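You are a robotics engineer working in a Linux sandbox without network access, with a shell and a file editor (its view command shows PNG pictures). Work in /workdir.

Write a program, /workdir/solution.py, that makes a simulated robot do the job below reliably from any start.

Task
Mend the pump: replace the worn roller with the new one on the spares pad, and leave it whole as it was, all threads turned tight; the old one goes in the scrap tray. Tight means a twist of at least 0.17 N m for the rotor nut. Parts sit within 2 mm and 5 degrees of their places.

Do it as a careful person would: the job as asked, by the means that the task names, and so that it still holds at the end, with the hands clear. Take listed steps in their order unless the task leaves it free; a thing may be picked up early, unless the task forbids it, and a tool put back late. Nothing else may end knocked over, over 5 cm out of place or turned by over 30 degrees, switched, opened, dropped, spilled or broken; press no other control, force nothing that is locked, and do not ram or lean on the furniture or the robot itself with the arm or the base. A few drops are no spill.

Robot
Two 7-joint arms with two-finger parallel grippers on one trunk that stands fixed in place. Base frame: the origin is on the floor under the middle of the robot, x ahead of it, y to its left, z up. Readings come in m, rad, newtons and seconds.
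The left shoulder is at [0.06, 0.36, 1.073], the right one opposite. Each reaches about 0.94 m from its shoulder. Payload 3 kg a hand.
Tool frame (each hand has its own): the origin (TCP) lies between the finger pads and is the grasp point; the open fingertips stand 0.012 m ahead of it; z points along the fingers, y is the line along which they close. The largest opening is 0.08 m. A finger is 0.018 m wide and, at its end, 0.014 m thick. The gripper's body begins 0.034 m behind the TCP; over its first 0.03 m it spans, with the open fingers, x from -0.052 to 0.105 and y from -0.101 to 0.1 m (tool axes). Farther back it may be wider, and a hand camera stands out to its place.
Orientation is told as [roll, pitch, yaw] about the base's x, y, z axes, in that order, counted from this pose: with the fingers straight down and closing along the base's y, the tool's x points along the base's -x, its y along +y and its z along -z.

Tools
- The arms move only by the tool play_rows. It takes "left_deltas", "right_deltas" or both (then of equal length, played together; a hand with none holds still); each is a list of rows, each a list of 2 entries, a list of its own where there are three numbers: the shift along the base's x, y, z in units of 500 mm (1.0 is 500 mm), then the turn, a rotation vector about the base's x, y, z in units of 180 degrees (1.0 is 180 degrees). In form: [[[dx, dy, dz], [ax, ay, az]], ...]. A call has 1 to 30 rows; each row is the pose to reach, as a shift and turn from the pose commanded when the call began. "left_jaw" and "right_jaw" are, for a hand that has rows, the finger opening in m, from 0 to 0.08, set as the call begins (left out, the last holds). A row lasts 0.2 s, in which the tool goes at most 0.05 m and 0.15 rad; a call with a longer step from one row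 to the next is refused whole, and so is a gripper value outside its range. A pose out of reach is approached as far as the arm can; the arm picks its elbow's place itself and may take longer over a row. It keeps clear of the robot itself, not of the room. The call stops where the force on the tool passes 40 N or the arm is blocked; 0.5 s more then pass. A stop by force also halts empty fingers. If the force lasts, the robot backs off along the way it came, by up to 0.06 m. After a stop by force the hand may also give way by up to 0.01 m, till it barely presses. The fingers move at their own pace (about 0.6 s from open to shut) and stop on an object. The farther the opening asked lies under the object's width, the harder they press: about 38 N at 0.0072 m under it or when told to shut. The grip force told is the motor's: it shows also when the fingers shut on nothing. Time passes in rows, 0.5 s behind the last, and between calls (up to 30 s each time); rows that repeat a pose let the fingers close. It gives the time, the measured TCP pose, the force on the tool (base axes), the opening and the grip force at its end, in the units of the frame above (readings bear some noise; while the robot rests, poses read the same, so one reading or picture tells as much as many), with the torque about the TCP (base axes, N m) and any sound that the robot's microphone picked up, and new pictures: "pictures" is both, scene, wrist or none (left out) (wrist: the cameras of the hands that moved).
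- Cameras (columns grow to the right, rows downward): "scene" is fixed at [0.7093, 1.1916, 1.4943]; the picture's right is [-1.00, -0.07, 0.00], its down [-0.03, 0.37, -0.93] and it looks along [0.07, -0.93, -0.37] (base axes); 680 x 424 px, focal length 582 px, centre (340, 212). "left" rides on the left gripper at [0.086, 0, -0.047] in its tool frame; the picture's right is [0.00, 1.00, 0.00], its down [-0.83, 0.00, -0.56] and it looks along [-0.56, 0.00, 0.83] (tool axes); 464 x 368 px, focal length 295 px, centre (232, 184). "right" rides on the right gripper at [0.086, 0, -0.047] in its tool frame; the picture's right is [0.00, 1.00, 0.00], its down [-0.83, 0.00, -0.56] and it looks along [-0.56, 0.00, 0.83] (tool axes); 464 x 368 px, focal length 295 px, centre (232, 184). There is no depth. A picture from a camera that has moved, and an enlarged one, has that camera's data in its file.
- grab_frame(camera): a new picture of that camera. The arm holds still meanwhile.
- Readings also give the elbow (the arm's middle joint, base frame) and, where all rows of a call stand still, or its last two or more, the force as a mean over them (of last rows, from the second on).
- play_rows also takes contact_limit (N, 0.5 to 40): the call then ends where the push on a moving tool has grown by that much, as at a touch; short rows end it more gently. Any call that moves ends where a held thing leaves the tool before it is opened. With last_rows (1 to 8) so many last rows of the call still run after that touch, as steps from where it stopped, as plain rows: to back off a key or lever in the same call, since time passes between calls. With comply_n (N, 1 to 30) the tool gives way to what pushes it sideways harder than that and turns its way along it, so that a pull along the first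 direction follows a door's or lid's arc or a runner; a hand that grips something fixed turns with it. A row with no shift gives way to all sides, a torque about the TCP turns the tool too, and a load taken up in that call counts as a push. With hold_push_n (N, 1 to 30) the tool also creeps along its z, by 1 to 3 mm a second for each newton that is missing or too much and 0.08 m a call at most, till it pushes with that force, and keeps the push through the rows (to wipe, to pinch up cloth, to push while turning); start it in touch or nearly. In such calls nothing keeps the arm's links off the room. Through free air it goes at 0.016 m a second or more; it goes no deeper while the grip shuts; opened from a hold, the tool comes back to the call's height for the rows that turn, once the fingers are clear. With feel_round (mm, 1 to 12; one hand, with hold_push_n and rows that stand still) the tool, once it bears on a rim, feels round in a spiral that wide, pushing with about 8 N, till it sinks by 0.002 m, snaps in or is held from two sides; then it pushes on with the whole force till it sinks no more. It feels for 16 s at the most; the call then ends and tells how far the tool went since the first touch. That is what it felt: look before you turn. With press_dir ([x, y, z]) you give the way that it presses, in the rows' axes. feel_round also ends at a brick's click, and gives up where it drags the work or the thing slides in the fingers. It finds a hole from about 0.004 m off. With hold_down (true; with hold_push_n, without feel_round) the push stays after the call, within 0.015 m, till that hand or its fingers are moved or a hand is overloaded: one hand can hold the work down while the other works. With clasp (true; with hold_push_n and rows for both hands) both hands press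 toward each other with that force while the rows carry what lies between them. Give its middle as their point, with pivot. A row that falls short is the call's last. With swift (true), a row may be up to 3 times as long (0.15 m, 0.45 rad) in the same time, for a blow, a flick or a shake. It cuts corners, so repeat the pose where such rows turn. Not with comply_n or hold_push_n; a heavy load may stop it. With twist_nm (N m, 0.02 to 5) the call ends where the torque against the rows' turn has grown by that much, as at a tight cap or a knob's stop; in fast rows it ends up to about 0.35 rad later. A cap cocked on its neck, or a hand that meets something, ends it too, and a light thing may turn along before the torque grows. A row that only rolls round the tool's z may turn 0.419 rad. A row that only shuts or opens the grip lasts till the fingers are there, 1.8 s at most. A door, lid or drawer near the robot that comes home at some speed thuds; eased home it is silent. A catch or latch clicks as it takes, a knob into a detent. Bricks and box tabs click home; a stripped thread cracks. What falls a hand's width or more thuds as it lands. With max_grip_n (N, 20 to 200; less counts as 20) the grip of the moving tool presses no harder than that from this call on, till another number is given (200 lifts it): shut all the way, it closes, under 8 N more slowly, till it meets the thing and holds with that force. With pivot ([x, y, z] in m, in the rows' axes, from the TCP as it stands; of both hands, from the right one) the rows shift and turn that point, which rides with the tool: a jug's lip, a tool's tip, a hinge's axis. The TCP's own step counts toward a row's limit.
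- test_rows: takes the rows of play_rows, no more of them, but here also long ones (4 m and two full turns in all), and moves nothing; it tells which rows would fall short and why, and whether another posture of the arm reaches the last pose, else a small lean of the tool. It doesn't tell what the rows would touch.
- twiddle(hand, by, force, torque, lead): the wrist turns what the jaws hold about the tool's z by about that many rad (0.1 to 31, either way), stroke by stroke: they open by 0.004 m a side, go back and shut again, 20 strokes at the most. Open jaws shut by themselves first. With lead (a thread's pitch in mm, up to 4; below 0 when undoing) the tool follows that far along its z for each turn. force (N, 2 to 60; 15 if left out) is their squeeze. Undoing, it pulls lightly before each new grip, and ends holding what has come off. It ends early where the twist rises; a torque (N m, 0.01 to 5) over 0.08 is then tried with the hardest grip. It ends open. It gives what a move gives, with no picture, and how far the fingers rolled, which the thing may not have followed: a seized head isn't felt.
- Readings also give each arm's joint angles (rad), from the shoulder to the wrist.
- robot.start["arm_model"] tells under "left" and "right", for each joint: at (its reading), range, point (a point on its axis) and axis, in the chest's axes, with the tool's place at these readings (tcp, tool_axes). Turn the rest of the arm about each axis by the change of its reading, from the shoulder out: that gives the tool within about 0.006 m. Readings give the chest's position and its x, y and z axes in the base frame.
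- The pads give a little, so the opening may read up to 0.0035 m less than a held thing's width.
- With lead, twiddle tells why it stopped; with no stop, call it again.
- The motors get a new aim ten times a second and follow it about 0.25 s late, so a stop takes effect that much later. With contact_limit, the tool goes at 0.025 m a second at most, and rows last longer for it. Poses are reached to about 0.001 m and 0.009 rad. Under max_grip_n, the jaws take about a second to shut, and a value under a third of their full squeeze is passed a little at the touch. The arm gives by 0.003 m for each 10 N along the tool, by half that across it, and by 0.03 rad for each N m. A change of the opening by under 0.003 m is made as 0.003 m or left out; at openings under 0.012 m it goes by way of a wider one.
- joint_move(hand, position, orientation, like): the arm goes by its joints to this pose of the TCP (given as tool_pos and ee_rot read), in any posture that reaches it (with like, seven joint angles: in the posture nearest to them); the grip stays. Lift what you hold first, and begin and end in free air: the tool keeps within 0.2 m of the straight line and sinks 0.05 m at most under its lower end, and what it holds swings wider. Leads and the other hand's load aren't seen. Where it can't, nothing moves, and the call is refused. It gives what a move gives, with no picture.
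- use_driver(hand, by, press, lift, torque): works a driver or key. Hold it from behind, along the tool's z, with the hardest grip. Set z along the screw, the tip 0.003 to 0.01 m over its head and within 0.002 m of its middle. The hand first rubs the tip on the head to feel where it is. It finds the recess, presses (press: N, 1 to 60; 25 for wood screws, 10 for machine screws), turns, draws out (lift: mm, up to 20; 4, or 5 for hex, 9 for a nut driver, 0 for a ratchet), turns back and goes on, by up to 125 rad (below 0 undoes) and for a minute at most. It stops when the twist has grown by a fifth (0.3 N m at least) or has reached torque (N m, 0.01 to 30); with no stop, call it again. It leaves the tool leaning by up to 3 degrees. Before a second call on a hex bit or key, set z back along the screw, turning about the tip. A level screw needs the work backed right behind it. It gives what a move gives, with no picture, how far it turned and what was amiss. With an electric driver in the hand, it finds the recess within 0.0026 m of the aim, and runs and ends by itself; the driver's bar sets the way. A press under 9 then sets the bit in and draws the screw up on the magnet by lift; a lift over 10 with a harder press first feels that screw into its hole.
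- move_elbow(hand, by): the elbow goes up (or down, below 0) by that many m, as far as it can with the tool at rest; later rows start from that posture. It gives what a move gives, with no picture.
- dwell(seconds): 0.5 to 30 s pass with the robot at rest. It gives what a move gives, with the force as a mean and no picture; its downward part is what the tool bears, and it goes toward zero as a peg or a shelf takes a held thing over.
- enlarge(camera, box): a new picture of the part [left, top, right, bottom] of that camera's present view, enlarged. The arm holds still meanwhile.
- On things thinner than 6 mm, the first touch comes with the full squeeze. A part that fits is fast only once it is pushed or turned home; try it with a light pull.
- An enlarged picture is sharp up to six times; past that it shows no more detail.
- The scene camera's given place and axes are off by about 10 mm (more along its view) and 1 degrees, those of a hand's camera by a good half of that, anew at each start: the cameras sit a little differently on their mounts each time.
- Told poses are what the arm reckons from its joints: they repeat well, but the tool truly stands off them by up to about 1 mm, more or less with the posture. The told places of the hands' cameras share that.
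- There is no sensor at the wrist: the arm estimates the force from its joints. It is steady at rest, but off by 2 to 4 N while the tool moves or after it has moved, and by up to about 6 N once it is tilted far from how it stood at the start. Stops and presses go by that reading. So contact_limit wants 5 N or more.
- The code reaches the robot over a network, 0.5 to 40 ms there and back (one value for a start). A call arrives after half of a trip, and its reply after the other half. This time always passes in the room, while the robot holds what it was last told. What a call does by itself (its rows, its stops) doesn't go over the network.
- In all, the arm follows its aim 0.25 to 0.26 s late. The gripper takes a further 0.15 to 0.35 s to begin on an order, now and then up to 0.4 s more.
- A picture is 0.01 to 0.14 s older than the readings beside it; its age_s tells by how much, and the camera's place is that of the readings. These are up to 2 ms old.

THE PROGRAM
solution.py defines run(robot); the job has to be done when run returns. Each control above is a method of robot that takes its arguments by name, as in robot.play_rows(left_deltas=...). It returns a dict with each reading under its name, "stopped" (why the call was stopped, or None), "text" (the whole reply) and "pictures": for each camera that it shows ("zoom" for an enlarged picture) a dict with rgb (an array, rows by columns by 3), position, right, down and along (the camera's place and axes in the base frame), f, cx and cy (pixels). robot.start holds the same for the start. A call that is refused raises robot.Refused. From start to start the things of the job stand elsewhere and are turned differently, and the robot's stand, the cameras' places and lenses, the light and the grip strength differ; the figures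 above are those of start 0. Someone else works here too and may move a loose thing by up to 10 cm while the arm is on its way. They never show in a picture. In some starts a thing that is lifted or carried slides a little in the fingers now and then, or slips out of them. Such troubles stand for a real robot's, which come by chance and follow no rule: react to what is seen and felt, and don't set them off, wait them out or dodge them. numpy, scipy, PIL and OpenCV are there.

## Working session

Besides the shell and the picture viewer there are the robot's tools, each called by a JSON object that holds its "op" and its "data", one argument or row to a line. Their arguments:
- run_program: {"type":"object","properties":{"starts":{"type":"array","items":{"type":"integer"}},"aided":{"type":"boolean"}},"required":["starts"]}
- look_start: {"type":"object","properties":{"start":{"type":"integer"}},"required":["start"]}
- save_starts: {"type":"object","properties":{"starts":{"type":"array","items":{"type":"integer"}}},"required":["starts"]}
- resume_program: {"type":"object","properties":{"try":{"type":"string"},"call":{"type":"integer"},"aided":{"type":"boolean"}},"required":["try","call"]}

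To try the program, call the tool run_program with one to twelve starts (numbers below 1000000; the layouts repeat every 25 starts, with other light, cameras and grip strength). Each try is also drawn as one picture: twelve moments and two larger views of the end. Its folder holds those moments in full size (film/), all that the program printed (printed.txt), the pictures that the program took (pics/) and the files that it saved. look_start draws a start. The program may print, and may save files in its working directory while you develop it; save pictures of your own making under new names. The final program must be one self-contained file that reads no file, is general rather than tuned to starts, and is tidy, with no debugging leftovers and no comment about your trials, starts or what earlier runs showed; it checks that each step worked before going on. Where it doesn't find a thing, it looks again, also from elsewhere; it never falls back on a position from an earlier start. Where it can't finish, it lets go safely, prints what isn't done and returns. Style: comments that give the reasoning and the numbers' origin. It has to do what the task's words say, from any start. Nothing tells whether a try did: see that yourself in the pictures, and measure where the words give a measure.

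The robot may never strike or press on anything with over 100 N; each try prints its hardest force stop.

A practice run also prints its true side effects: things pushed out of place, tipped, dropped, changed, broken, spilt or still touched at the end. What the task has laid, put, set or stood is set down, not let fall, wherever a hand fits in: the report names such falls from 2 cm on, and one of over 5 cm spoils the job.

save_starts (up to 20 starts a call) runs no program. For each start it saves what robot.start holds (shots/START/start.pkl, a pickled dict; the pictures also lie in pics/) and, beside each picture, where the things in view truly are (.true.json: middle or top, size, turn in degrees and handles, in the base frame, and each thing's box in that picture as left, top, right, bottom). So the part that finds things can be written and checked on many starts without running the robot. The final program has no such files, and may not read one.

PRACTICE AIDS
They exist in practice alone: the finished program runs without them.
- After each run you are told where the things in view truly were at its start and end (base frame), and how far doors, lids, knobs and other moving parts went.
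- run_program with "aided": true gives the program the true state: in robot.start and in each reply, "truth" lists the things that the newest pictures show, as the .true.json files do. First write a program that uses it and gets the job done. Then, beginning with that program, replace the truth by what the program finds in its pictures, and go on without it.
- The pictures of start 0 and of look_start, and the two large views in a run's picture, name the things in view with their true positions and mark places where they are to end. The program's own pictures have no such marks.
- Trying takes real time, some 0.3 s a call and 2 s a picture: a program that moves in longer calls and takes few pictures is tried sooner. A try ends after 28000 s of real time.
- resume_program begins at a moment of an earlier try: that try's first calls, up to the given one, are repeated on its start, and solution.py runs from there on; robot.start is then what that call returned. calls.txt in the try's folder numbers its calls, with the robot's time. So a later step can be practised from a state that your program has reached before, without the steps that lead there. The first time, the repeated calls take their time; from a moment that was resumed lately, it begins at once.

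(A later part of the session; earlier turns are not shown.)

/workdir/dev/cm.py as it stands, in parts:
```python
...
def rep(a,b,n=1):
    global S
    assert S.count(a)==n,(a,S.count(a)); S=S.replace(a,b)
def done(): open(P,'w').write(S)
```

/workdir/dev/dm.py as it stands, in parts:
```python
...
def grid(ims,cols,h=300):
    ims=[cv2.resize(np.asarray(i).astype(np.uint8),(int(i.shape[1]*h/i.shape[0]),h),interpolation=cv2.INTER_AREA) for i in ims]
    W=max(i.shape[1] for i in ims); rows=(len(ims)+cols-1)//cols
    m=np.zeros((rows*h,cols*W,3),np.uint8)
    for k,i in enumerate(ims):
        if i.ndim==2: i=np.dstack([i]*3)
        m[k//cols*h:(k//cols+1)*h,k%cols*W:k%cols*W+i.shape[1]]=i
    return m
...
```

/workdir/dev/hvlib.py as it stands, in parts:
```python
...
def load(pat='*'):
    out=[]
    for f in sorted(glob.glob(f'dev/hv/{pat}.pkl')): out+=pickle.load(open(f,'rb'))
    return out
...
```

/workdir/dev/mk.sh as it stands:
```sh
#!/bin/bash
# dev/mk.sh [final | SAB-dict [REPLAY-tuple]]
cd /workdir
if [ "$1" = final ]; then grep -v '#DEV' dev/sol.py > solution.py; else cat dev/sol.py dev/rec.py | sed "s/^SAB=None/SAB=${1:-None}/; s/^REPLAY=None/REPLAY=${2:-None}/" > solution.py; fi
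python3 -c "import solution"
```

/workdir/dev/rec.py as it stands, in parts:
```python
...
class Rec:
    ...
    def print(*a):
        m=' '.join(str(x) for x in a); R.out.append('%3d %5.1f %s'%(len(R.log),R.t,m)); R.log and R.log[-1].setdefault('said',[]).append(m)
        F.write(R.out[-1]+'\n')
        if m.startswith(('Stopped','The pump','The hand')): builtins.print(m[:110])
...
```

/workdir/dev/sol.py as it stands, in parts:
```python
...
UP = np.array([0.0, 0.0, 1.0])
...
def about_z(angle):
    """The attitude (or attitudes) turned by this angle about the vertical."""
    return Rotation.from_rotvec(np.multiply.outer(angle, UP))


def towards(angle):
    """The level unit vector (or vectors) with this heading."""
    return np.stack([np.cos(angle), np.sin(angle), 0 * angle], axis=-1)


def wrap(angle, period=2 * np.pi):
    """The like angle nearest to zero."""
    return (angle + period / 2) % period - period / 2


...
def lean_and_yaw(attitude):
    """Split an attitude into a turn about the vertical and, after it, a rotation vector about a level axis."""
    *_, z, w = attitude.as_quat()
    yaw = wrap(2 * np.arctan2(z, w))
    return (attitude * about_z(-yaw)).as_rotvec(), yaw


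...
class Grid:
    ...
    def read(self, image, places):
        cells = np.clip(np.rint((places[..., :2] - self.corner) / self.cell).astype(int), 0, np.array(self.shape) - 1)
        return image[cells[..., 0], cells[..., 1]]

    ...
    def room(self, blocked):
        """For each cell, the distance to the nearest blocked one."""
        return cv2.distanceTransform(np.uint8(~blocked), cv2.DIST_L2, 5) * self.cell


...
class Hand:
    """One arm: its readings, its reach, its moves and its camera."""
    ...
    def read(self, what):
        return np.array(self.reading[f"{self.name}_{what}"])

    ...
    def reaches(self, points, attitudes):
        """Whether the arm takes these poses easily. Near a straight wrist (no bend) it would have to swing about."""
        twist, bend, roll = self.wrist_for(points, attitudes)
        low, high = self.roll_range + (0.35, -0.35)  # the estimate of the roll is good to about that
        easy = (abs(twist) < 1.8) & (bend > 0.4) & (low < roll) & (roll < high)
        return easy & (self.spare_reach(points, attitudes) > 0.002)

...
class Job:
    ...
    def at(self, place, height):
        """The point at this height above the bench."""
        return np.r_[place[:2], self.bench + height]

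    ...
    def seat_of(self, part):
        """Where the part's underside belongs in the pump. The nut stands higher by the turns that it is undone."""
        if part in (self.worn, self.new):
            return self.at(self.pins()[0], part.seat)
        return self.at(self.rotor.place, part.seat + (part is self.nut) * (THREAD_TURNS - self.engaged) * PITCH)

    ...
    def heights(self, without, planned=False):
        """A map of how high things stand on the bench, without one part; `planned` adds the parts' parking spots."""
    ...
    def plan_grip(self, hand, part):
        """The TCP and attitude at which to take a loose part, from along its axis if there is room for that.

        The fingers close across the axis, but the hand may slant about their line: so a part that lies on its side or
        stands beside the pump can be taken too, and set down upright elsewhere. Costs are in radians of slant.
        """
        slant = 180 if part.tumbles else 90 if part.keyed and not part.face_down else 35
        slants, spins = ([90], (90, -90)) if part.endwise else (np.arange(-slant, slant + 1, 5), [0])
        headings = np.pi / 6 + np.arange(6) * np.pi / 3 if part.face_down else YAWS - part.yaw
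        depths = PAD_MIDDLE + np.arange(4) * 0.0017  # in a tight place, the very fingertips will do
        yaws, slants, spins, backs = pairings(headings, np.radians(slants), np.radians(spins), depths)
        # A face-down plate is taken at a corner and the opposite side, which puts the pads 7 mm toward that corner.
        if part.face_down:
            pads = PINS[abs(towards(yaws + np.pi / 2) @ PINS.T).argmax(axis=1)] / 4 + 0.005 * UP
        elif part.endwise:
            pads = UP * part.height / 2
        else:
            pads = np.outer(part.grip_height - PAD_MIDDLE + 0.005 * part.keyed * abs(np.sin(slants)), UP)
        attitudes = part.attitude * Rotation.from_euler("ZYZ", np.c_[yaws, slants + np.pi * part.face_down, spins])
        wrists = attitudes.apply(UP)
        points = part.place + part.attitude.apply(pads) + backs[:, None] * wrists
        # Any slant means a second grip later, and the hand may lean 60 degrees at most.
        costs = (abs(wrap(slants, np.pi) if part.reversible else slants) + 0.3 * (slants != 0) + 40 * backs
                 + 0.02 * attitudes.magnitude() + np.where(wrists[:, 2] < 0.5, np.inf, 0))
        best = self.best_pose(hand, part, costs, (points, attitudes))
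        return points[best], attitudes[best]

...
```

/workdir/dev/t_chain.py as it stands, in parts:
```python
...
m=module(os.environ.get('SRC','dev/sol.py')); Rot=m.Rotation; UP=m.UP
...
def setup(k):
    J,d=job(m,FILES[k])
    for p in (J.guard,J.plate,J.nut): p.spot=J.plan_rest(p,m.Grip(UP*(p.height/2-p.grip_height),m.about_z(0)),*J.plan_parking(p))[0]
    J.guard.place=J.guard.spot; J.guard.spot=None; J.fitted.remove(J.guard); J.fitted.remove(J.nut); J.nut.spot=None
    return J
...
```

View /workdir/dev/m.png

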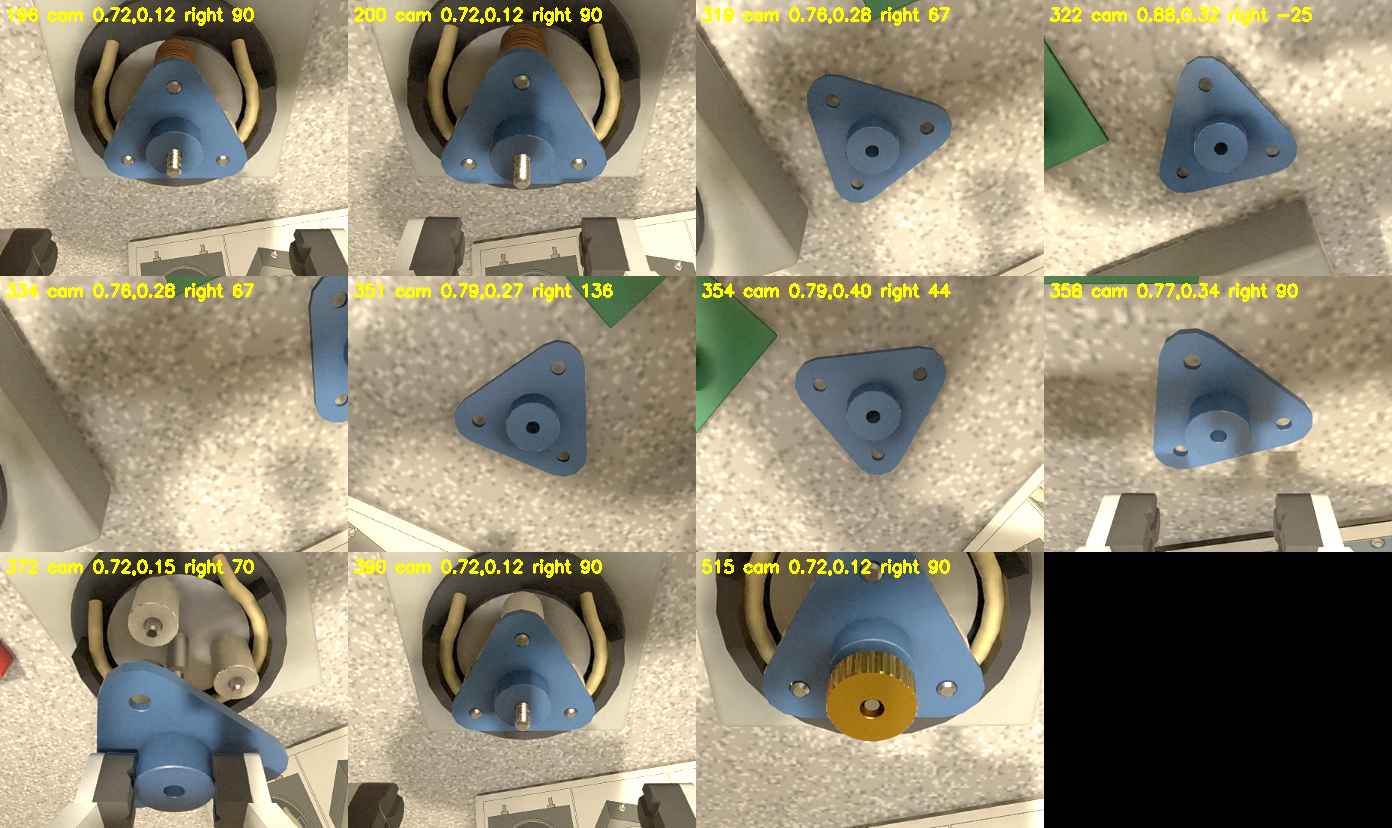

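```bash
cd /workdir; python3 - <<'E'
import json,numpy as np,pickle,sys,glob
sys.path.insert(0,'dev'); import sol
for n in (327,358,372):
    j=json.load(open(f'runs/061_start322/pics/{n}_zoom.json')); print(n,np.round(j['position'],3),'hand yaw %.0f'%(np.degrees(np.arctan2(j['right'][1],j['right'][0]))-90))
class R: start=pickle.load(open(sorted(glob.glob('runs/049_start272/data.pkl'))[0],'rb'))['start']
h=sol.Hand(R,'left'); print(h.roll_range,h.shoulder)
print([y for y in range(-180,180,10) if not h.reaches(np.array([0.803,0.12,0.98]),sol.about_z(np.radians(y)))])
E
grep -h "P rotor plate" runs/049_start272/log.txt runs/051_start297/log.txt 2>/dev/null | cut -c1-170; grep -l "" /dev/null; for f in runs/049*/log.txt runs/051*/log.txt; do echo $(basename $(dirname $f)) $(grep "P rotor plate" $f | sed 's/.*P rotor plate \[[^]]*\] \[ *\([-0-9]*\).*/\1/' | tr '\n' ' '); done
```

```text
327 [0.866 0.327 0.976] hand yaw -100
358 [0.768 0.34  0.975] hand yaw 0
372 [0.723 0.148 1.067] hand yaw -20
[-3.64774  2.07694] [0.06   0.3599 1.073 ]
[90, 100, 110, 120, 130, 140, 150]
 54  86.7 P rotor plate [0.85  0.246 0.89 ] [-100.    0.    0.] [0.85  0.246 0.895] [-100.    0.    0.] cost 0.17 0.17
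148 253.5 P rotor plate [0.85  0.246 0.89 ] [-100.    0.    0.] [0.85  0.246 0.895] [-100.    0.    0.] cost 0.17 0.17
228 390.6 P rotor plate [0.85  0.246 0.89 ] [-100.    0.    0.] cost 0.31 0.31
049_start270 10 0 0
049_start271 10 0 0
049_start272 -100 -100 -100
049_start273 10 0 0
049_start274 10 10 10
049_start275 10 10 10
049_start276 -20 -20 -20
049_start277 -100 -80 -80
049_start278 0 0 0
049_start279 -10 -20 -20
049_start280 0 -30 -30
049_start281 0 0 0
051_start282 -10 -10 -10
051_start283 -20 -30 -30
051_start284 10 0 0
051_start285 -80 -100 -100 0 10
051_start286 -20 90 90
051_start287 -10 -10 -10
051_start288 -20 -20 -20
051_start289 0 0 0
051_start290 0 -90 -90
051_start291 10 0 0
051_start292 -100 -90 -90
051_start293 -90 -90 -90
```

```bash
cd /workdir; cp solution.py dev/final_v3.py; cp dev/sol.py dev/sol_c7.py; cat > /tmp/ed.py <<'E'
exec(open('/workdir/dev/cm.py').read())
rep('''        # Any slant means a second grip later, and the hand may lean 60 degrees at most.
''','''        # Among equals, the hand turns least; but the plate is taken as it came off, so that it can go back that way.
        turns = abs(wrap(yaws)) if part.keyed else attitudes.magnitude()
        # Any slant means a second grip later, and the hand may lean 60 degrees at most.
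''')
rep('''0.02 * attitudes.magnitude() + np.where''','''0.02 * turns + np.where''')
done()
E
python3 /tmp/ed.py; dev/mk.sh final; awk 'length>120' solution.py; diff dev/final_v3.py solution.py
```

```text
1073a1074,1075
>         # Among equals, the hand turns least; but the plate is taken as it came off, so that it can go back that way.
>         turns = abs(wrap(yaws)) if part.keyed else attitudes.magnitude()
1076c1078
<                  + 0.02 * attitudes.magnitude() + np.where(wrists[:, 2] < 0.5, np.inf, 0))
---
>                  + 0.02 * turns + np.where(wrists[:, 2] < 0.5, np.inf, 0))
```

{"op": "run_program", "data": {
  "starts": [322]
}}

```text
start 322: the program ran to its end; ended at 786 s after 495 calls; force stops 0; side effects: none; picture: runs/062_start322/film.png
truly, at the start (base frame, m): roller middle [0.817, 0.144, 0.947], turned -90.0 degrees; roller middle [0.817, 0.096, 0.947], turned -90.0 degrees; roller middle [0.83, 0.359, 0.884], turned 130.0 degrees; rotor plate middle [0.796, 0.12, 0.969], turned -90.0 degrees; rotor nut middle [0.803, 0.12, 0.984], turned -90.0 degrees; pump guard middle [0.803, 0.12, 0.972], turned -90.0 degrees; worn roller middle [0.775, 0.12, 0.947], turned -90.0 degrees; scrap top [0.768, -0.08, 0.874], turned -90.0 degrees; scrap tray middle [0.768, -0.08, 0.882], turned -90.0 degrees
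truly, at the end (base frame, m): roller middle [0.817, 0.144, 0.947], turned -90.0 degrees; roller middle [0.817, 0.096, 0.947], turned -90.0 degrees; roller middle [0.775, 0.12, 0.947], turned 41.0 degrees; rotor plate middle [0.796, 0.12, 0.969], turned -90.0 degrees; rotor nut middle [0.803, 0.12, 0.984], turned 159.0 degrees; pump guard middle [0.803, 0.12, 0.972], turned -90.0 degrees; worn roller middle [0.77, -0.078, 0.888], turned -90.0 degrees; scrap top [0.768, -0.08, 0.874], turned -90.0 degrees
truly, parts that move: left lab cupboard door turns from 0 (shut) to 108 (open) degrees: 0 at the start, 0 to 0 on the way, 0 at the end; right lab cupboard door turns from 0 (shut) to 108 (open) degrees: 0 at the start, 0 to 0 on the way, 0 at the end
The pump is mended.
```

```bash
cd /workdir; grep -v '#DEV' dev/sol.py | cmp - solution.py && echo "solution.py is the clean build"; cmp solution.py runs/062_start322/solution.py && echo "same as last run"; cat > dev/t_yaw.py <<'E'
"""offline: plate parked at a big turn, then moved; which grip is chosen, and can it go back as it was?"""
import sys; sys.path.insert(0,'/workdir/dev')
from t_chain import *
tot=bad=0
for k in (0,1,2,5):
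    J=setup(k); hand=J.hand; p=J.plate; J.fitted.remove(p); home=p.spot; p.spot=None; rng=np.random.default_rng(k)
    J.nut.place=J.at(J.rotor.place+(-0.1,-hand.side*0.1,0),0)
    for yaw in (-100,-90,-20,10,90):
        for _ in range(3):
            pl=home+0.07*m.towards(rng.uniform(0,6.28))
            if J.grid.read(J.grid.room(~J.table|(J.heights(p)>0.004)),pl)<0.045: continue
            p.place,p.attitude=pl,m.about_z(np.radians(yaw)); J.hand=hand
            try: pt,a=J.plan_grip(hand,p)
            except m.Crowded: continue
            back=m.wrap(J.rotor.yaw,m.THIRD)-m.lean_and_yaw(a.inv()*p.attitude)[1]
            tot+=1; bad+=not hand.reaches(J.seat_of(p)+UP*p.grip_height,m.about_z(back))
print(os.environ.get('SRC'),'grips',tot,'needing a third of a turn',bad)
E
SRC=dev/sol_c7.py python3 dev/t_yaw.py | tail -1; SRC=dev/sol.py python3 dev/t_yaw.py | tail -1
```

```text
solution.py is the clean build
same as last run
dev/sol_c7.py grips 10 needing a third of a turn 4
dev/sol.py grips 10 needing a third of a turn 2
```

{"op": "run_program", "data": {
  "starts": [330,331,332,333,334,335,336,337,338,339,340,341]
}}

```text
start 330: the program ran to its end; ended at 731 s after 451 calls; force stops 0; side effects: none; picture: runs/063_start330/film.png
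truly, at the start (base frame, m): roller middle [0.767, 0.144, 0.947], turned -90.0 degrees; roller middle [0.767, 0.096, 0.947], turned -90.0 degrees; roller middle [0.673, 0.226, 0.884], turned 121.0 degrees; rotor plate middle [0.746, 0.12, 0.969], turned -90.0 degrees; rotor nut middle [0.753, 0.12, 0.984], turned -90.0 degrees; pump guard middle [0.753, 0.12, 0.972], turned -90.0 degrees; worn roller middle [0.725, 0.12, 0.947], turned -90.0 degrees; scrap top [0.718, -0.08, 0.874], turned -90.0 degrees; scrap tray middle [0.718, -0.08, 0.882], turned -90.0 degrees
truly, at the end (base frame, m): roller middle [0.767, 0.144, 0.947], turned -90.0 degrees; roller middle [0.767, 0.096, 0.947], turned -90.0 degrees; roller middle [0.725, 0.12, 0.947], turned 162.0 degrees; rotor plate middle [0.746, 0.12, 0.969], turned -90.0 degrees; rotor nut middle [0.753, 0.12, 0.984], turned 159.0 degrees; pump guard middle [0.753, 0.12, 0.972], turned -91.0 degrees; worn roller middle [0.72, -0.079, 0.888], turned -90.0 degrees; scrap top [0.719, -0.08, 0.874], turned -90.0 degrees
truly, parts that move: left lab cupboard door turns from 0 (shut) to 108 (open) degrees: 0 at the start, 0 to 0 on the way, 0 at the end; right lab cupboard door turns from 0 (shut) to 108 (open) degrees: 0 at the start, 0 to 0 on the way, 0 at the end
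The pump is mended.

start 331: the program ran to its end; ended at 746 s after 465 calls; force stops 0; side effects: none; picture: runs/063_start331/film.png
truly, at the start (base frame, m): roller middle [0.767, 0.144, 0.947], turned -90.0 degrees; roller middle [0.767, 0.096, 0.947], turned -90.0 degrees; roller middle [0.665, 0.224, 0.884], turned 156.0 degrees; rotor plate middle [0.746, 0.12, 0.969], turned -90.0 degrees; rotor nut middle [0.753, 0.12, 0.984], turned -90.0 degrees; pump guard middle [0.753, 0.12, 0.972], turned -90.0 degrees; worn roller middle [0.725, 0.12, 0.947], turned -90.0 degrees; scrap top [0.718, -0.08, 0.874], turned -90.0 degrees; spares pad middle [0.708, 0.3, 0.871], turned -90.0 degrees; peristaltic pump middle [0.745, 0.12, 0.93], turned -90.0 degrees
truly, at the end (base frame, m): roller middle [0.767, 0.144, 0.947], turned -90.0 degrees; roller middle [0.767, 0.096, 0.947], turned -90.0 degrees; roller middle [0.725, 0.12, 0.947], turned -174.0 degrees; rotor plate middle [0.746, 0.12, 0.969], turned -90.0 degrees; rotor nut middle [0.753, 0.12, 0.984], turned 156.0 degrees; pump guard middle [0.753, 0.12, 0.972], turned -91.0 degrees; worn roller middle [0.721, -0.08, 0.888], turned -90.0 degrees; scrap top [0.718, -0.08, 0.874], turned -90.0 degrees
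truly, parts that move: left lab cupboard door turns from 0 (shut) to 108 (open) degrees: 0 at the start, 0 to 0 on the way, 0 at the end; right lab cupboard door turns from 0 (shut) to 108 (open) degrees: 0 at the start, 0 to 0 on the way, 0 at the end
The pump is mended.

start 332: the program ran to its end; ended at 732 s after 472 calls; force stops 0; side effects: none; picture: runs/063_start332/film.png
truly, at the start (base frame, m): roller middle [0.717, -0.006, 0.947], turned -90.0 degrees; roller middle [0.717, -0.054, 0.947], turned -90.0 degrees; roller middle [0.587, 0.105, 0.884], turned 175.0 degrees; rotor plate middle [0.696, -0.03, 0.969], turned -90.0 degrees; rotor nut middle [0.703, -0.03, 0.984], turned -90.0 degrees; pump guard middle [0.703, -0.03, 0.972], turned -90.0 degrees; worn roller middle [0.675, -0.03, 0.947], turned -90.0 degrees; scrap top [0.668, -0.23, 0.874], turned -90.0 degrees; scrap tray middle [0.668, -0.23, 0.882], turned -90.0 degrees; peristaltic pump middle [0.695, -0.03, 0.93], turned -90.0 degrees; spares pad middle [0.658, 0.15, 0.871], turned -90.0 degrees
truly, at the end (base frame, m): roller middle [0.717, -0.006, 0.947], turned -91.0 degrees; roller middle [0.717, -0.054, 0.947], turned -90.0 degrees; roller middle [0.675, -0.03, 0.947], turned 174.0 degrees; rotor plate middle [0.696, -0.03, 0.969], turned -90.0 degrees; rotor nut middle [0.703, -0.03, 0.984], turned 122.0 degrees; pump guard middle [0.703, -0.03, 0.972], turned -90.0 degrees; worn roller middle [0.671, -0.229, 0.888], turned -89.0 degrees; scrap top [0.668, -0.23, 0.874], turned -90.0 degrees
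truly, parts that move: left lab cupboard door turns from 0 (shut) to 108 (open) degrees: 0 at the start, 0 to 0 on the way, 0 at the end; right lab cupboard door turns from 0 (shut) to 108 (open) degrees: 0 at the start, 0 to 0 on the way, 0 at the end
The pump is mended.

start 333: the program ran to its end; ended at 771 s after 505 calls; force stops 0; side effects: none; picture: runs/063_start333/film.png
truly, at the start (base frame, m): roller middle [0.717, -0.056, 0.947], turned -90.0 degrees; roller middle [0.717, -0.104, 0.947], turned -90.0 degrees; roller middle [0.584, -0.061, 0.884], turned -66.0 degrees; rotor plate middle [0.696, -0.08, 0.969], turned -90.0 degrees; rotor nut middle [0.703, -0.08, 0.984], turned -90.0 degrees; pump guard middle [0.703, -0.08, 0.972], turned -90.0 degrees; worn roller middle [0.675, -0.08, 0.947], turned -90.0 degrees; scrap top [0.668, -0.28, 0.874], turned -90.0 degrees; spares pad middle [0.658, 0.1, 0.871], turned -90.0 degrees; peristaltic pump middle [0.695, -0.08, 0.93], turned -90.0 degrees
truly, at the end (base frame, m): roller middle [0.717, -0.056, 0.947], turned -91.0 degrees; roller middle [0.717, -0.104, 0.947], turned -90.0 degrees; roller middle [0.675, -0.079, 0.947], turned -66.0 degrees; rotor plate middle [0.696, -0.079, 0.969], turned -90.0 degrees; rotor nut middle [0.703, -0.08, 0.984], turned 145.0 degrees; pump guard middle [0.703, -0.08, 0.972], turned -95.0 degrees; worn roller middle [0.671, -0.278, 0.888], turned -89.0 degrees; scrap top [0.669, -0.28, 0.874], turned -90.0 degrees; scrap tray middle [0.669, -0.28, 0.882], turned -90.0 degrees
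truly, parts that move: left lab cupboard door turns from 0 (shut) to 108 (open) degrees: 0 at the start, 0 to 0 on the way, 0 at the end; right lab cupboard door turns from 0 (shut) to 108 (open) degrees: 0 at the start, 0 to 0 on the way, 0 at the end
Trying again: the guard slipped out of the fingers.
The pump is mended.

start 334: the program ran to its end; ended at 783 s after 508 calls; force stops 0; side effects: none; picture: runs/063_start334/film.png
truly, at the start (base frame, m): roller middle [0.717, 0.094, 0.947], turned -90.0 degrees; roller middle [0.717, 0.046, 0.947], turned -90.0 degrees; roller middle [0.715, 0.347, 0.884], turned -115.0 degrees; rotor plate middle [0.696, 0.07, 0.969], turned -90.0 degrees; rotor nut middle [0.703, 0.07, 0.984], turned -90.0 degrees; pump guard middle [0.703, 0.07, 0.972], turned -90.0 degrees; worn roller middle [0.675, 0.07, 0.947], turned -90.0 degrees; scrap top [0.668, -0.13, 0.874], turned -90.0 degrees; scrap tray middle [0.668, -0.13, 0.882], turned -90.0 degrees; peristaltic pump middle [0.695, 0.07, 0.93], turned -90.0 degrees
truly, at the end (base frame, m): roller middle [0.717, 0.094, 0.947], turned -90.0 degrees; roller middle [0.675, 0.07, 0.947], turned 106.0 degrees; rotor plate middle [0.696, 0.07, 0.969], turned -90.0 degrees; rotor nut middle [0.703, 0.07, 0.984], turned 158.0 degrees; pump guard middle [0.703, 0.07, 0.972], turned -89.0 degrees; worn roller middle [0.67, -0.132, 0.888], turned -90.0 degrees; scrap top [0.668, -0.13, 0.874], turned -90.0 degrees
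truly, parts that move: left lab cupboard door turns from 0 (shut) to 108 (open) degrees: 0 at the start, 0 to 0 on the way, 0 at the end; right lab cupboard door turns from 0 (shut) to 108 (open) degrees: 0 at the start, 0 to 0 on the way, 0 at the end
Trying again: the new roller has to be set down and taken squarely.
The pump is mended.

start 335: the program ran to its end; ended at 1039 s after 647 calls; force stops 0; side effects: none; picture: runs/063_start335/film.png
truly, at the start (base frame, m): roller middle [0.717, 0.044, 0.947], turned -90.0 degrees; roller middle [0.717, -0.004, 0.947], turned -90.0 degrees; roller middle [0.606, 0.219, 0.886], turned -72.0 degrees; rotor plate middle [0.696, 0.02, 0.969], turned -90.0 degrees; rotor nut middle [0.703, 0.02, 0.984], turned -90.0 degrees; pump guard middle [0.703, 0.02, 0.972], turned -90.0 degrees; worn roller middle [0.675, 0.02, 0.947], turned -90.0 degrees; scrap top [0.668, -0.18, 0.874], turned -90.0 degrees; scrap tray middle [0.668, -0.18, 0.882], turned -90.0 degrees; spares pad middle [0.649, 0.196, 0.871], turned -97.0 degrees; peristaltic pump middle [0.695, 0.02, 0.93], turned -90.0 degrees
truly, at the end (base frame, m): roller middle [0.717, 0.044, 0.947], turned -90.0 degrees; roller middle [0.717, -0.004, 0.947], turned -90.0 degrees; roller middle [0.675, 0.02, 0.947], turned -51.0 degrees; rotor plate middle [0.696, 0.02, 0.969], turned -90.0 degrees; rotor nut middle [0.703, 0.02, 0.984], turned -120.0 degrees; pump guard middle [0.703, 0.02, 0.972], turned -90.0 degrees; worn roller middle [0.669, -0.178, 0.888], turned -89.0 degrees; scrap top [0.668, -0.18, 0.874], turned -90.0 degrees
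truly, parts that move: left lab cupboard door turns from 0 (shut) to 108 (open) degrees: 0 at the start, 0 to 0 on the way, 0 at the end; right lab cupboard door turns from 0 (shut) to 108 (open) degrees: 0 at the start, 0 to 0 on the way, 0 at the end
Trying again: the rotor nut slipped out of the fingers.
Trying again: the rotor nut slipped out of the fingers.
Trying again: the rotor nut has to be set down and taken squarely.
Trying again: the rotor nut slipped out of the fingers.
Trying again: the rotor nut has to be set down and taken squarely.
The pump is mended.

start 336: the program ran to its end; ended at 757 s after 482 calls; force stops 0; side effects: none; picture: runs/063_start336/film.png
truly, at the start (base frame, m): roller middle [0.767, -0.006, 0.947], turned -90.0 degrees; roller middle [0.767, -0.054, 0.947], turned -90.0 degrees; roller middle [0.696, 0.078, 0.884], turned 15.0 degrees; rotor plate middle [0.746, -0.03, 0.969], turned -90.0 degrees; rotor nut middle [0.753, -0.03, 0.984], turned -90.0 degrees; pump guard middle [0.753, -0.03, 0.972], turned -90.0 degrees; worn roller middle [0.725, -0.03, 0.947], turned -90.0 degrees; scrap top [0.718, -0.23, 0.874], turned -90.0 degrees; scrap tray middle [0.718, -0.23, 0.882], turned -90.0 degrees
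truly, at the end (base frame, m): roller middle [0.767, -0.006, 0.947], turned -90.0 degrees; roller middle [0.725, -0.03, 0.947], turned 76.0 degrees; rotor plate middle [0.746, -0.03, 0.969], turned -90.0 degrees; rotor nut middle [0.753, -0.03, 0.984], turned 145.0 degrees; pump guard middle [0.753, -0.03, 0.972], turned -90.0 degrees; worn roller middle [0.719, -0.229, 0.888], turned -99.0 degrees; scrap top [0.719, -0.23, 0.874], turned -90.0 degrees
truly, parts that move: right lab cupboard door turns from 0 (shut) to 108 (open) degrees: 0 at the start, 0 to 0 on the way, 0 at the end; left lab cupboard door turns from 0 (shut) to 108 (open) degrees: 0 at the start, 0 to 0 on the way, 0 at the end
The pump is mended.

start 337: the program ran to its end; ended at 698 s after 453 calls; force stops 0; side effects: none; picture: runs/063_start337/film.png
truly, at the start (base frame, m): roller middle [0.717, -0.056, 0.947], turned -90.0 degrees; roller middle [0.717, -0.104, 0.947], turned -90.0 degrees; roller middle [0.722, 0.083, 0.884], turned -35.0 degrees; rotor plate middle [0.696, -0.08, 0.969], turned -90.0 degrees; rotor nut middle [0.703, -0.08, 0.984], turned -90.0 degrees; pump guard middle [0.703, -0.08, 0.972], turned -90.0 degrees; worn roller middle [0.675, -0.08, 0.947], turned -90.0 degrees; scrap top [0.668, -0.28, 0.874], turned -90.0 degrees; scrap tray middle [0.668, -0.28, 0.882], turned -90.0 degrees; spares pad middle [0.658, 0.1, 0.871], turned -90.0 degrees; peristaltic pump middle [0.695, -0.08, 0.93], turned -90.0 degrees
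truly, at the end (base frame, m): roller middle [0.717, -0.056, 0.947], turned -90.0 degrees; roller middle [0.717, -0.104, 0.947], turned -90.0 degrees; roller middle [0.675, -0.08, 0.947], turned -76.0 degrees; rotor plate middle [0.696, -0.08, 0.969], turned -90.0 degrees; rotor nut middle [0.703, -0.08, 0.984], turned 148.0 degrees; pump guard middle [0.703, -0.08, 0.972], turned -90.0 degrees; worn roller middle [0.669, -0.278, 0.888], turned -89.0 degrees; scrap top [0.668, -0.28, 0.874], turned -90.0 degrees; scrap tray middle [0.668, -0.28, 0.882], turned -90.0 degrees
truly, parts that move: left lab cupboard door turns from 0 (shut) to 108 (open) degrees: 0 at the start, 0 to 0 on the way, 0 at the end; right lab cupboard door turns from 0 (shut) to 108 (open) degrees: 0 at the start, 0 to 0 on the way, 0 at the end
The pump is mended.

start 338: the program ran to its end; ended at 760 s after 489 calls; force stops 0; side effects: none; picture: runs/063_start338/film.png
truly, at the start (base frame, m): roller middle [0.717, -0.056, 0.947], turned -90.0 degrees; roller middle [0.717, -0.104, 0.947], turned -90.0 degrees; roller middle [0.745, 0.088, 0.884], turned -171.0 degrees; rotor plate middle [0.696, -0.08, 0.969], turned -90.0 degrees; rotor nut middle [0.703, -0.08, 0.984], turned -90.0 degrees; pump guard middle [0.703, -0.08, 0.972], turned -90.0 degrees; worn roller middle [0.675, -0.08, 0.947], turned -90.0 degrees; scrap top [0.668, -0.28, 0.874], turned -90.0 degrees; scrap tray middle [0.668, -0.28, 0.882], turned -90.0 degrees; spares pad middle [0.658, 0.1, 0.871], turned -90.0 degrees; peristaltic pump middle [0.695, -0.08, 0.93], turned -90.0 degrees; leaflet middle [0.942, 0.021, 1.003], turned -101.0 degrees
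truly, at the end (base frame, m): roller middle [0.717, -0.056, 0.947], turned -90.0 degrees; roller middle [0.717, -0.104, 0.947], turned -90.0 degrees; roller middle [0.675, -0.08, 0.947], turned 162.0 degrees; rotor plate middle [0.696, -0.08, 0.969], turned -90.0 degrees; rotor nut middle [0.703, -0.08, 0.984], turned 145.0 degrees; pump guard middle [0.703, -0.08, 0.972], turned -90.0 degrees; worn roller middle [0.671, -0.281, 0.888], turned -90.0 degrees; scrap top [0.669, -0.28, 0.874], turned -90.0 degrees; scrap tray middle [0.669, -0.28, 0.882], turned -90.0 degrees
truly, parts that move: left lab cupboard door turns from 0 (shut) to 108 (open) degrees: 0 at the start, 0 to 0 on the way, 0 at the end; right lab cupboard door turns from 0 (shut) to 108 (open) degrees: 0 at the start, 0 to 0 on the way, 0 at the end
Trying again: the new roller has to be set down and taken squarely.
The pump is mended.

start 339: the program ran to its end; ended at 915 s after 578 calls; force stops 0; side effects: none; picture: runs/063_start339/film.png
truly, at the start (base frame, m): roller middle [0.717, 0.144, 0.947], turned -90.0 degrees; roller middle [0.717, 0.096, 0.947], turned -90.0 degrees; roller middle [0.761, 0.404, 0.884], turned -140.0 degrees; rotor plate middle [0.696, 0.12, 0.969], turned -90.0 degrees; rotor nut middle [0.703, 0.12, 0.984], turned -90.0 degrees; pump guard middle [0.703, 0.12, 0.972], turned -90.0 degrees; worn roller middle [0.675, 0.12, 0.947], turned -90.0 degrees; scrap top [0.668, -0.08, 0.874], turned -90.0 degrees; spares pad middle [0.658, 0.3, 0.871], turned -90.0 degrees
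truly, at the end (base frame, m): roller middle [0.717, 0.144, 0.947], turned -90.0 degrees; roller middle [0.675, 0.12, 0.947], turned -107.0 degrees; rotor plate middle [0.695, 0.12, 0.969], turned -90.0 degrees; rotor nut middle [0.703, 0.12, 0.984], turned 156.0 degrees; pump guard middle [0.703, 0.12, 0.972], turned -90.0 degrees; worn roller middle [0.67, -0.08, 0.888], turned -116.0 degrees; scrap top [0.668, -0.08, 0.874], turned -90.0 degrees; spares pad middle [0.658, 0.3, 0.871], turned -90.0 degrees
truly, parts that move: left lab cupboard door turns from 0 (shut) to 108 (open) degrees: 0 at the start, 0 to 0 on the way, 0 at the end; right lab cupboard door turns from 0 (shut) to 108 (open) degrees: 0 at the start, 0 to 0 on the way, 0 at the end
Trying again: the new roller has to be set down and taken squarely.
Trying again: the rotor nut is no longer where it was.
Trying again: the rotor nut slipped out of the fingers.
The pump is mended.

start 340: the program ran to its end; ended at 733 s after 469 calls; force stops 0; side effects: none; picture: runs/063_start340/film.png
truly, at the start (base frame, m): roller middle [0.717, 0.144, 0.947], turned -90.0 degrees; roller middle [0.717, 0.096, 0.947], turned -90.0 degrees; roller middle [0.613, 0.391, 0.884], turned -53.0 degrees; rotor plate middle [0.696, 0.12, 0.969], turned -90.0 degrees; rotor nut middle [0.703, 0.12, 0.984], turned -90.0 degrees; pump guard middle [0.703, 0.12, 0.972], turned -90.0 degrees; worn roller middle [0.675, 0.12, 0.947], turned -90.0 degrees; scrap top [0.668, -0.08, 0.874], turned -90.0 degrees; scrap tray middle [0.668, -0.08, 0.882], turned -90.0 degrees; peristaltic pump middle [0.695, 0.12, 0.93], turned -90.0 degrees
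truly, at the end (base frame, m): roller middle [0.717, 0.144, 0.947], turned -90.0 degrees; roller middle [0.717, 0.096, 0.947], turned -90.0 degrees; roller middle [0.675, 0.12, 0.947], turned -52.0 degrees; rotor plate middle [0.696, 0.12, 0.969], turned -90.0 degrees; rotor nut middle [0.703, 0.12, 0.984], turned 158.0 degrees; pump guard middle [0.703, 0.12, 0.972], turned -89.0 degrees; worn roller middle [0.671, -0.081, 0.888], turned -91.0 degrees; scrap top [0.668, -0.08, 0.874], turned -90.0 degrees; spares pad middle [0.658, 0.3, 0.871], turned -90.0 degrees
truly, parts that move: left lab cupboard door turns from 0 (shut) to 108 (open) degrees: 0 at the start, 0 to 0 on the way, 0 at the end; right lab cupboard door turns from 0 (shut) to 108 (open) degrees: 0 at the start, 0 to 0 on the way, 0 at the end
The pump is mended.

start 341: the program ran to its end; ended at 841 s after 537 calls; force stops 0; side effects: none; picture: runs/063_start341/film.png
truly, at the start (base frame, m): roller middle [0.717, 0.044, 0.947], turned -90.0 degrees; roller middle [0.717, -0.004, 0.947], turned -90.0 degrees; roller middle [0.825, 0.15, 0.884], turned 96.0 degrees; rotor plate middle [0.696, 0.02, 0.969], turned -90.0 degrees; rotor nut middle [0.703, 0.02, 0.984], turned -90.0 degrees; pump guard middle [0.703, 0.02, 0.972], turned -90.0 degrees; worn roller middle [0.675, 0.02, 0.947], turned -90.0 degrees; scrap top [0.668, -0.18, 0.874], turned -90.0 degrees; scrap tray middle [0.668, -0.18, 0.882], turned -90.0 degrees; spares pad middle [0.658, 0.2, 0.871], turned -90.0 degrees; peristaltic pump middle [0.695, 0.02, 0.93], turned -90.0 degrees
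truly, at the end (base frame, m): roller middle [0.716, 0.044, 0.947], turned -90.0 degrees; roller middle [0.674, 0.02, 0.947], turned 97.0 degrees; rotor plate middle [0.695, 0.02, 0.969], turned -90.0 degrees; rotor nut middle [0.703, 0.02, 0.984], turned 174.0 degrees; pump guard middle [0.703, 0.02, 0.972], turned -90.0 degrees; worn roller middle [0.671, -0.18, 0.888], turned -90.0 degrees; scrap top [0.669, -0.18, 0.874], turned -90.0 degrees
truly, parts that move: left lab cupboard door turns from 0 (shut) to 108 (open) degrees: 0 at the start, 0 to 0 on the way, 0 at the end; right lab cupboard door turns from 0 (shut) to 108 (open) degrees: 0 at the start, 0 to 0 on the way, 0 at the end
Trying again: the rotor nut is no longer where it was.
Trying again: the rotor nut has to be set down and taken squarely.
The pump is mended.
```

View /workdir/runs/063_start333/film.png

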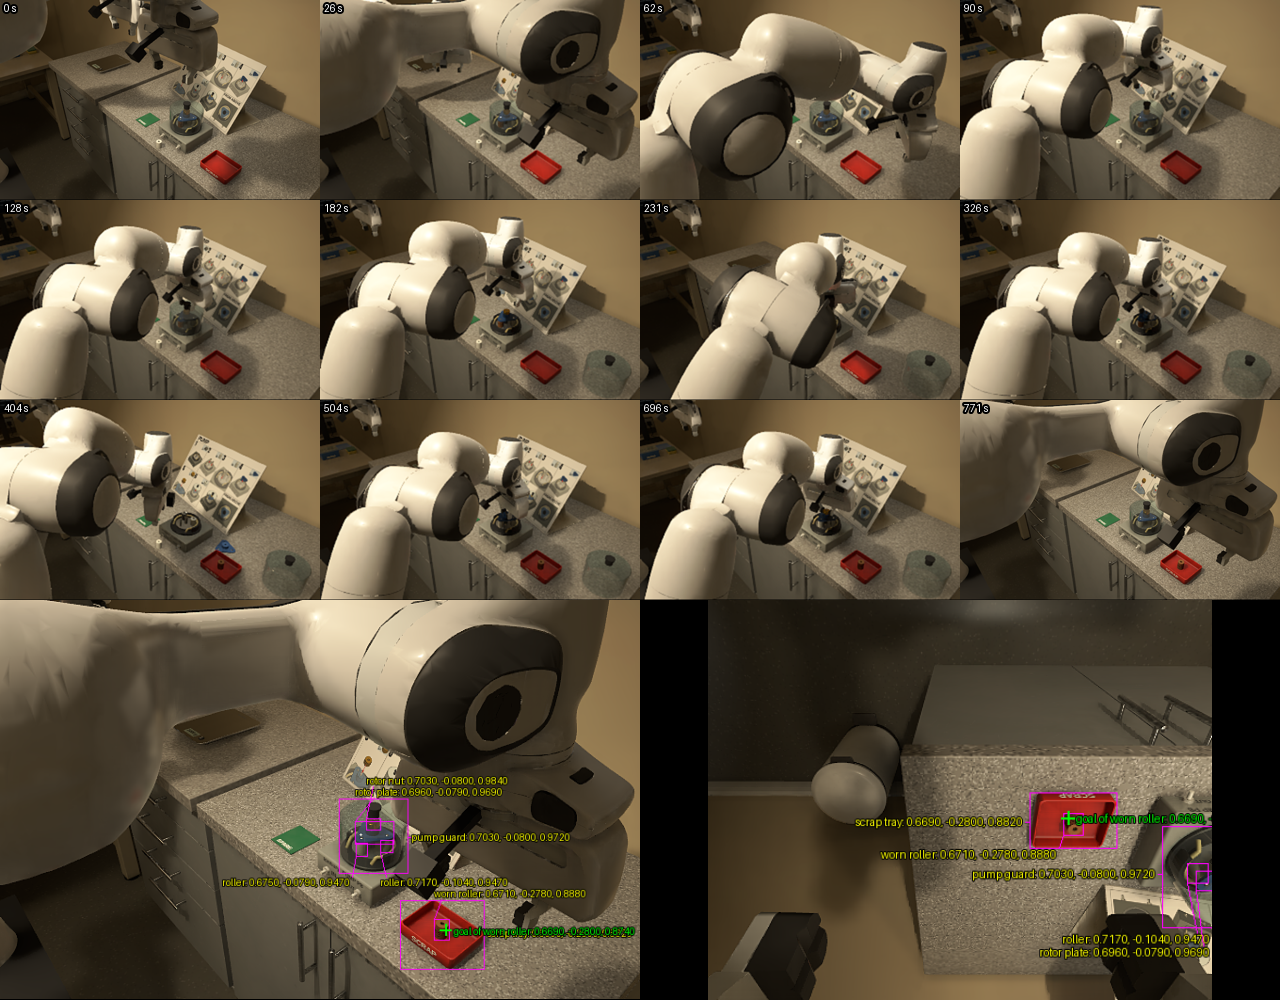

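```bash
cd /workdir; cmp solution.py runs/063_start341/solution.py && echo "final file = the one last run"; grep -c "DEV\|pickle\|truth\|open(" solution.py; grep -n "print(" solution.py; cp solution.py dev/final_v4.py; grep -c slipped runs/06[23]_*/printed.txt | grep -v ':0'
```

```text
final file = the one last run
1
1721:                print(f"Trying again: {error}.")
1737:            print(f"The hand could not be drawn back: {reason}.")
1758:        print("The pump is mended.")
1760:        print(f"Stopped: {reason}. Not done: {'; '.join(step[0] for step in steps)}.")
runs/063_start333/printed.txt:1
runs/063_start335/printed.txt:3
runs/063_start339/printed.txt:1
```

```bash
cd /workdir; grep -n "DEV\|pickle\|truth\|open(" solution.py
```

```text
506:    # Blurred in step with the gap, so that a pose that is only near the truth already feels the edge.
```

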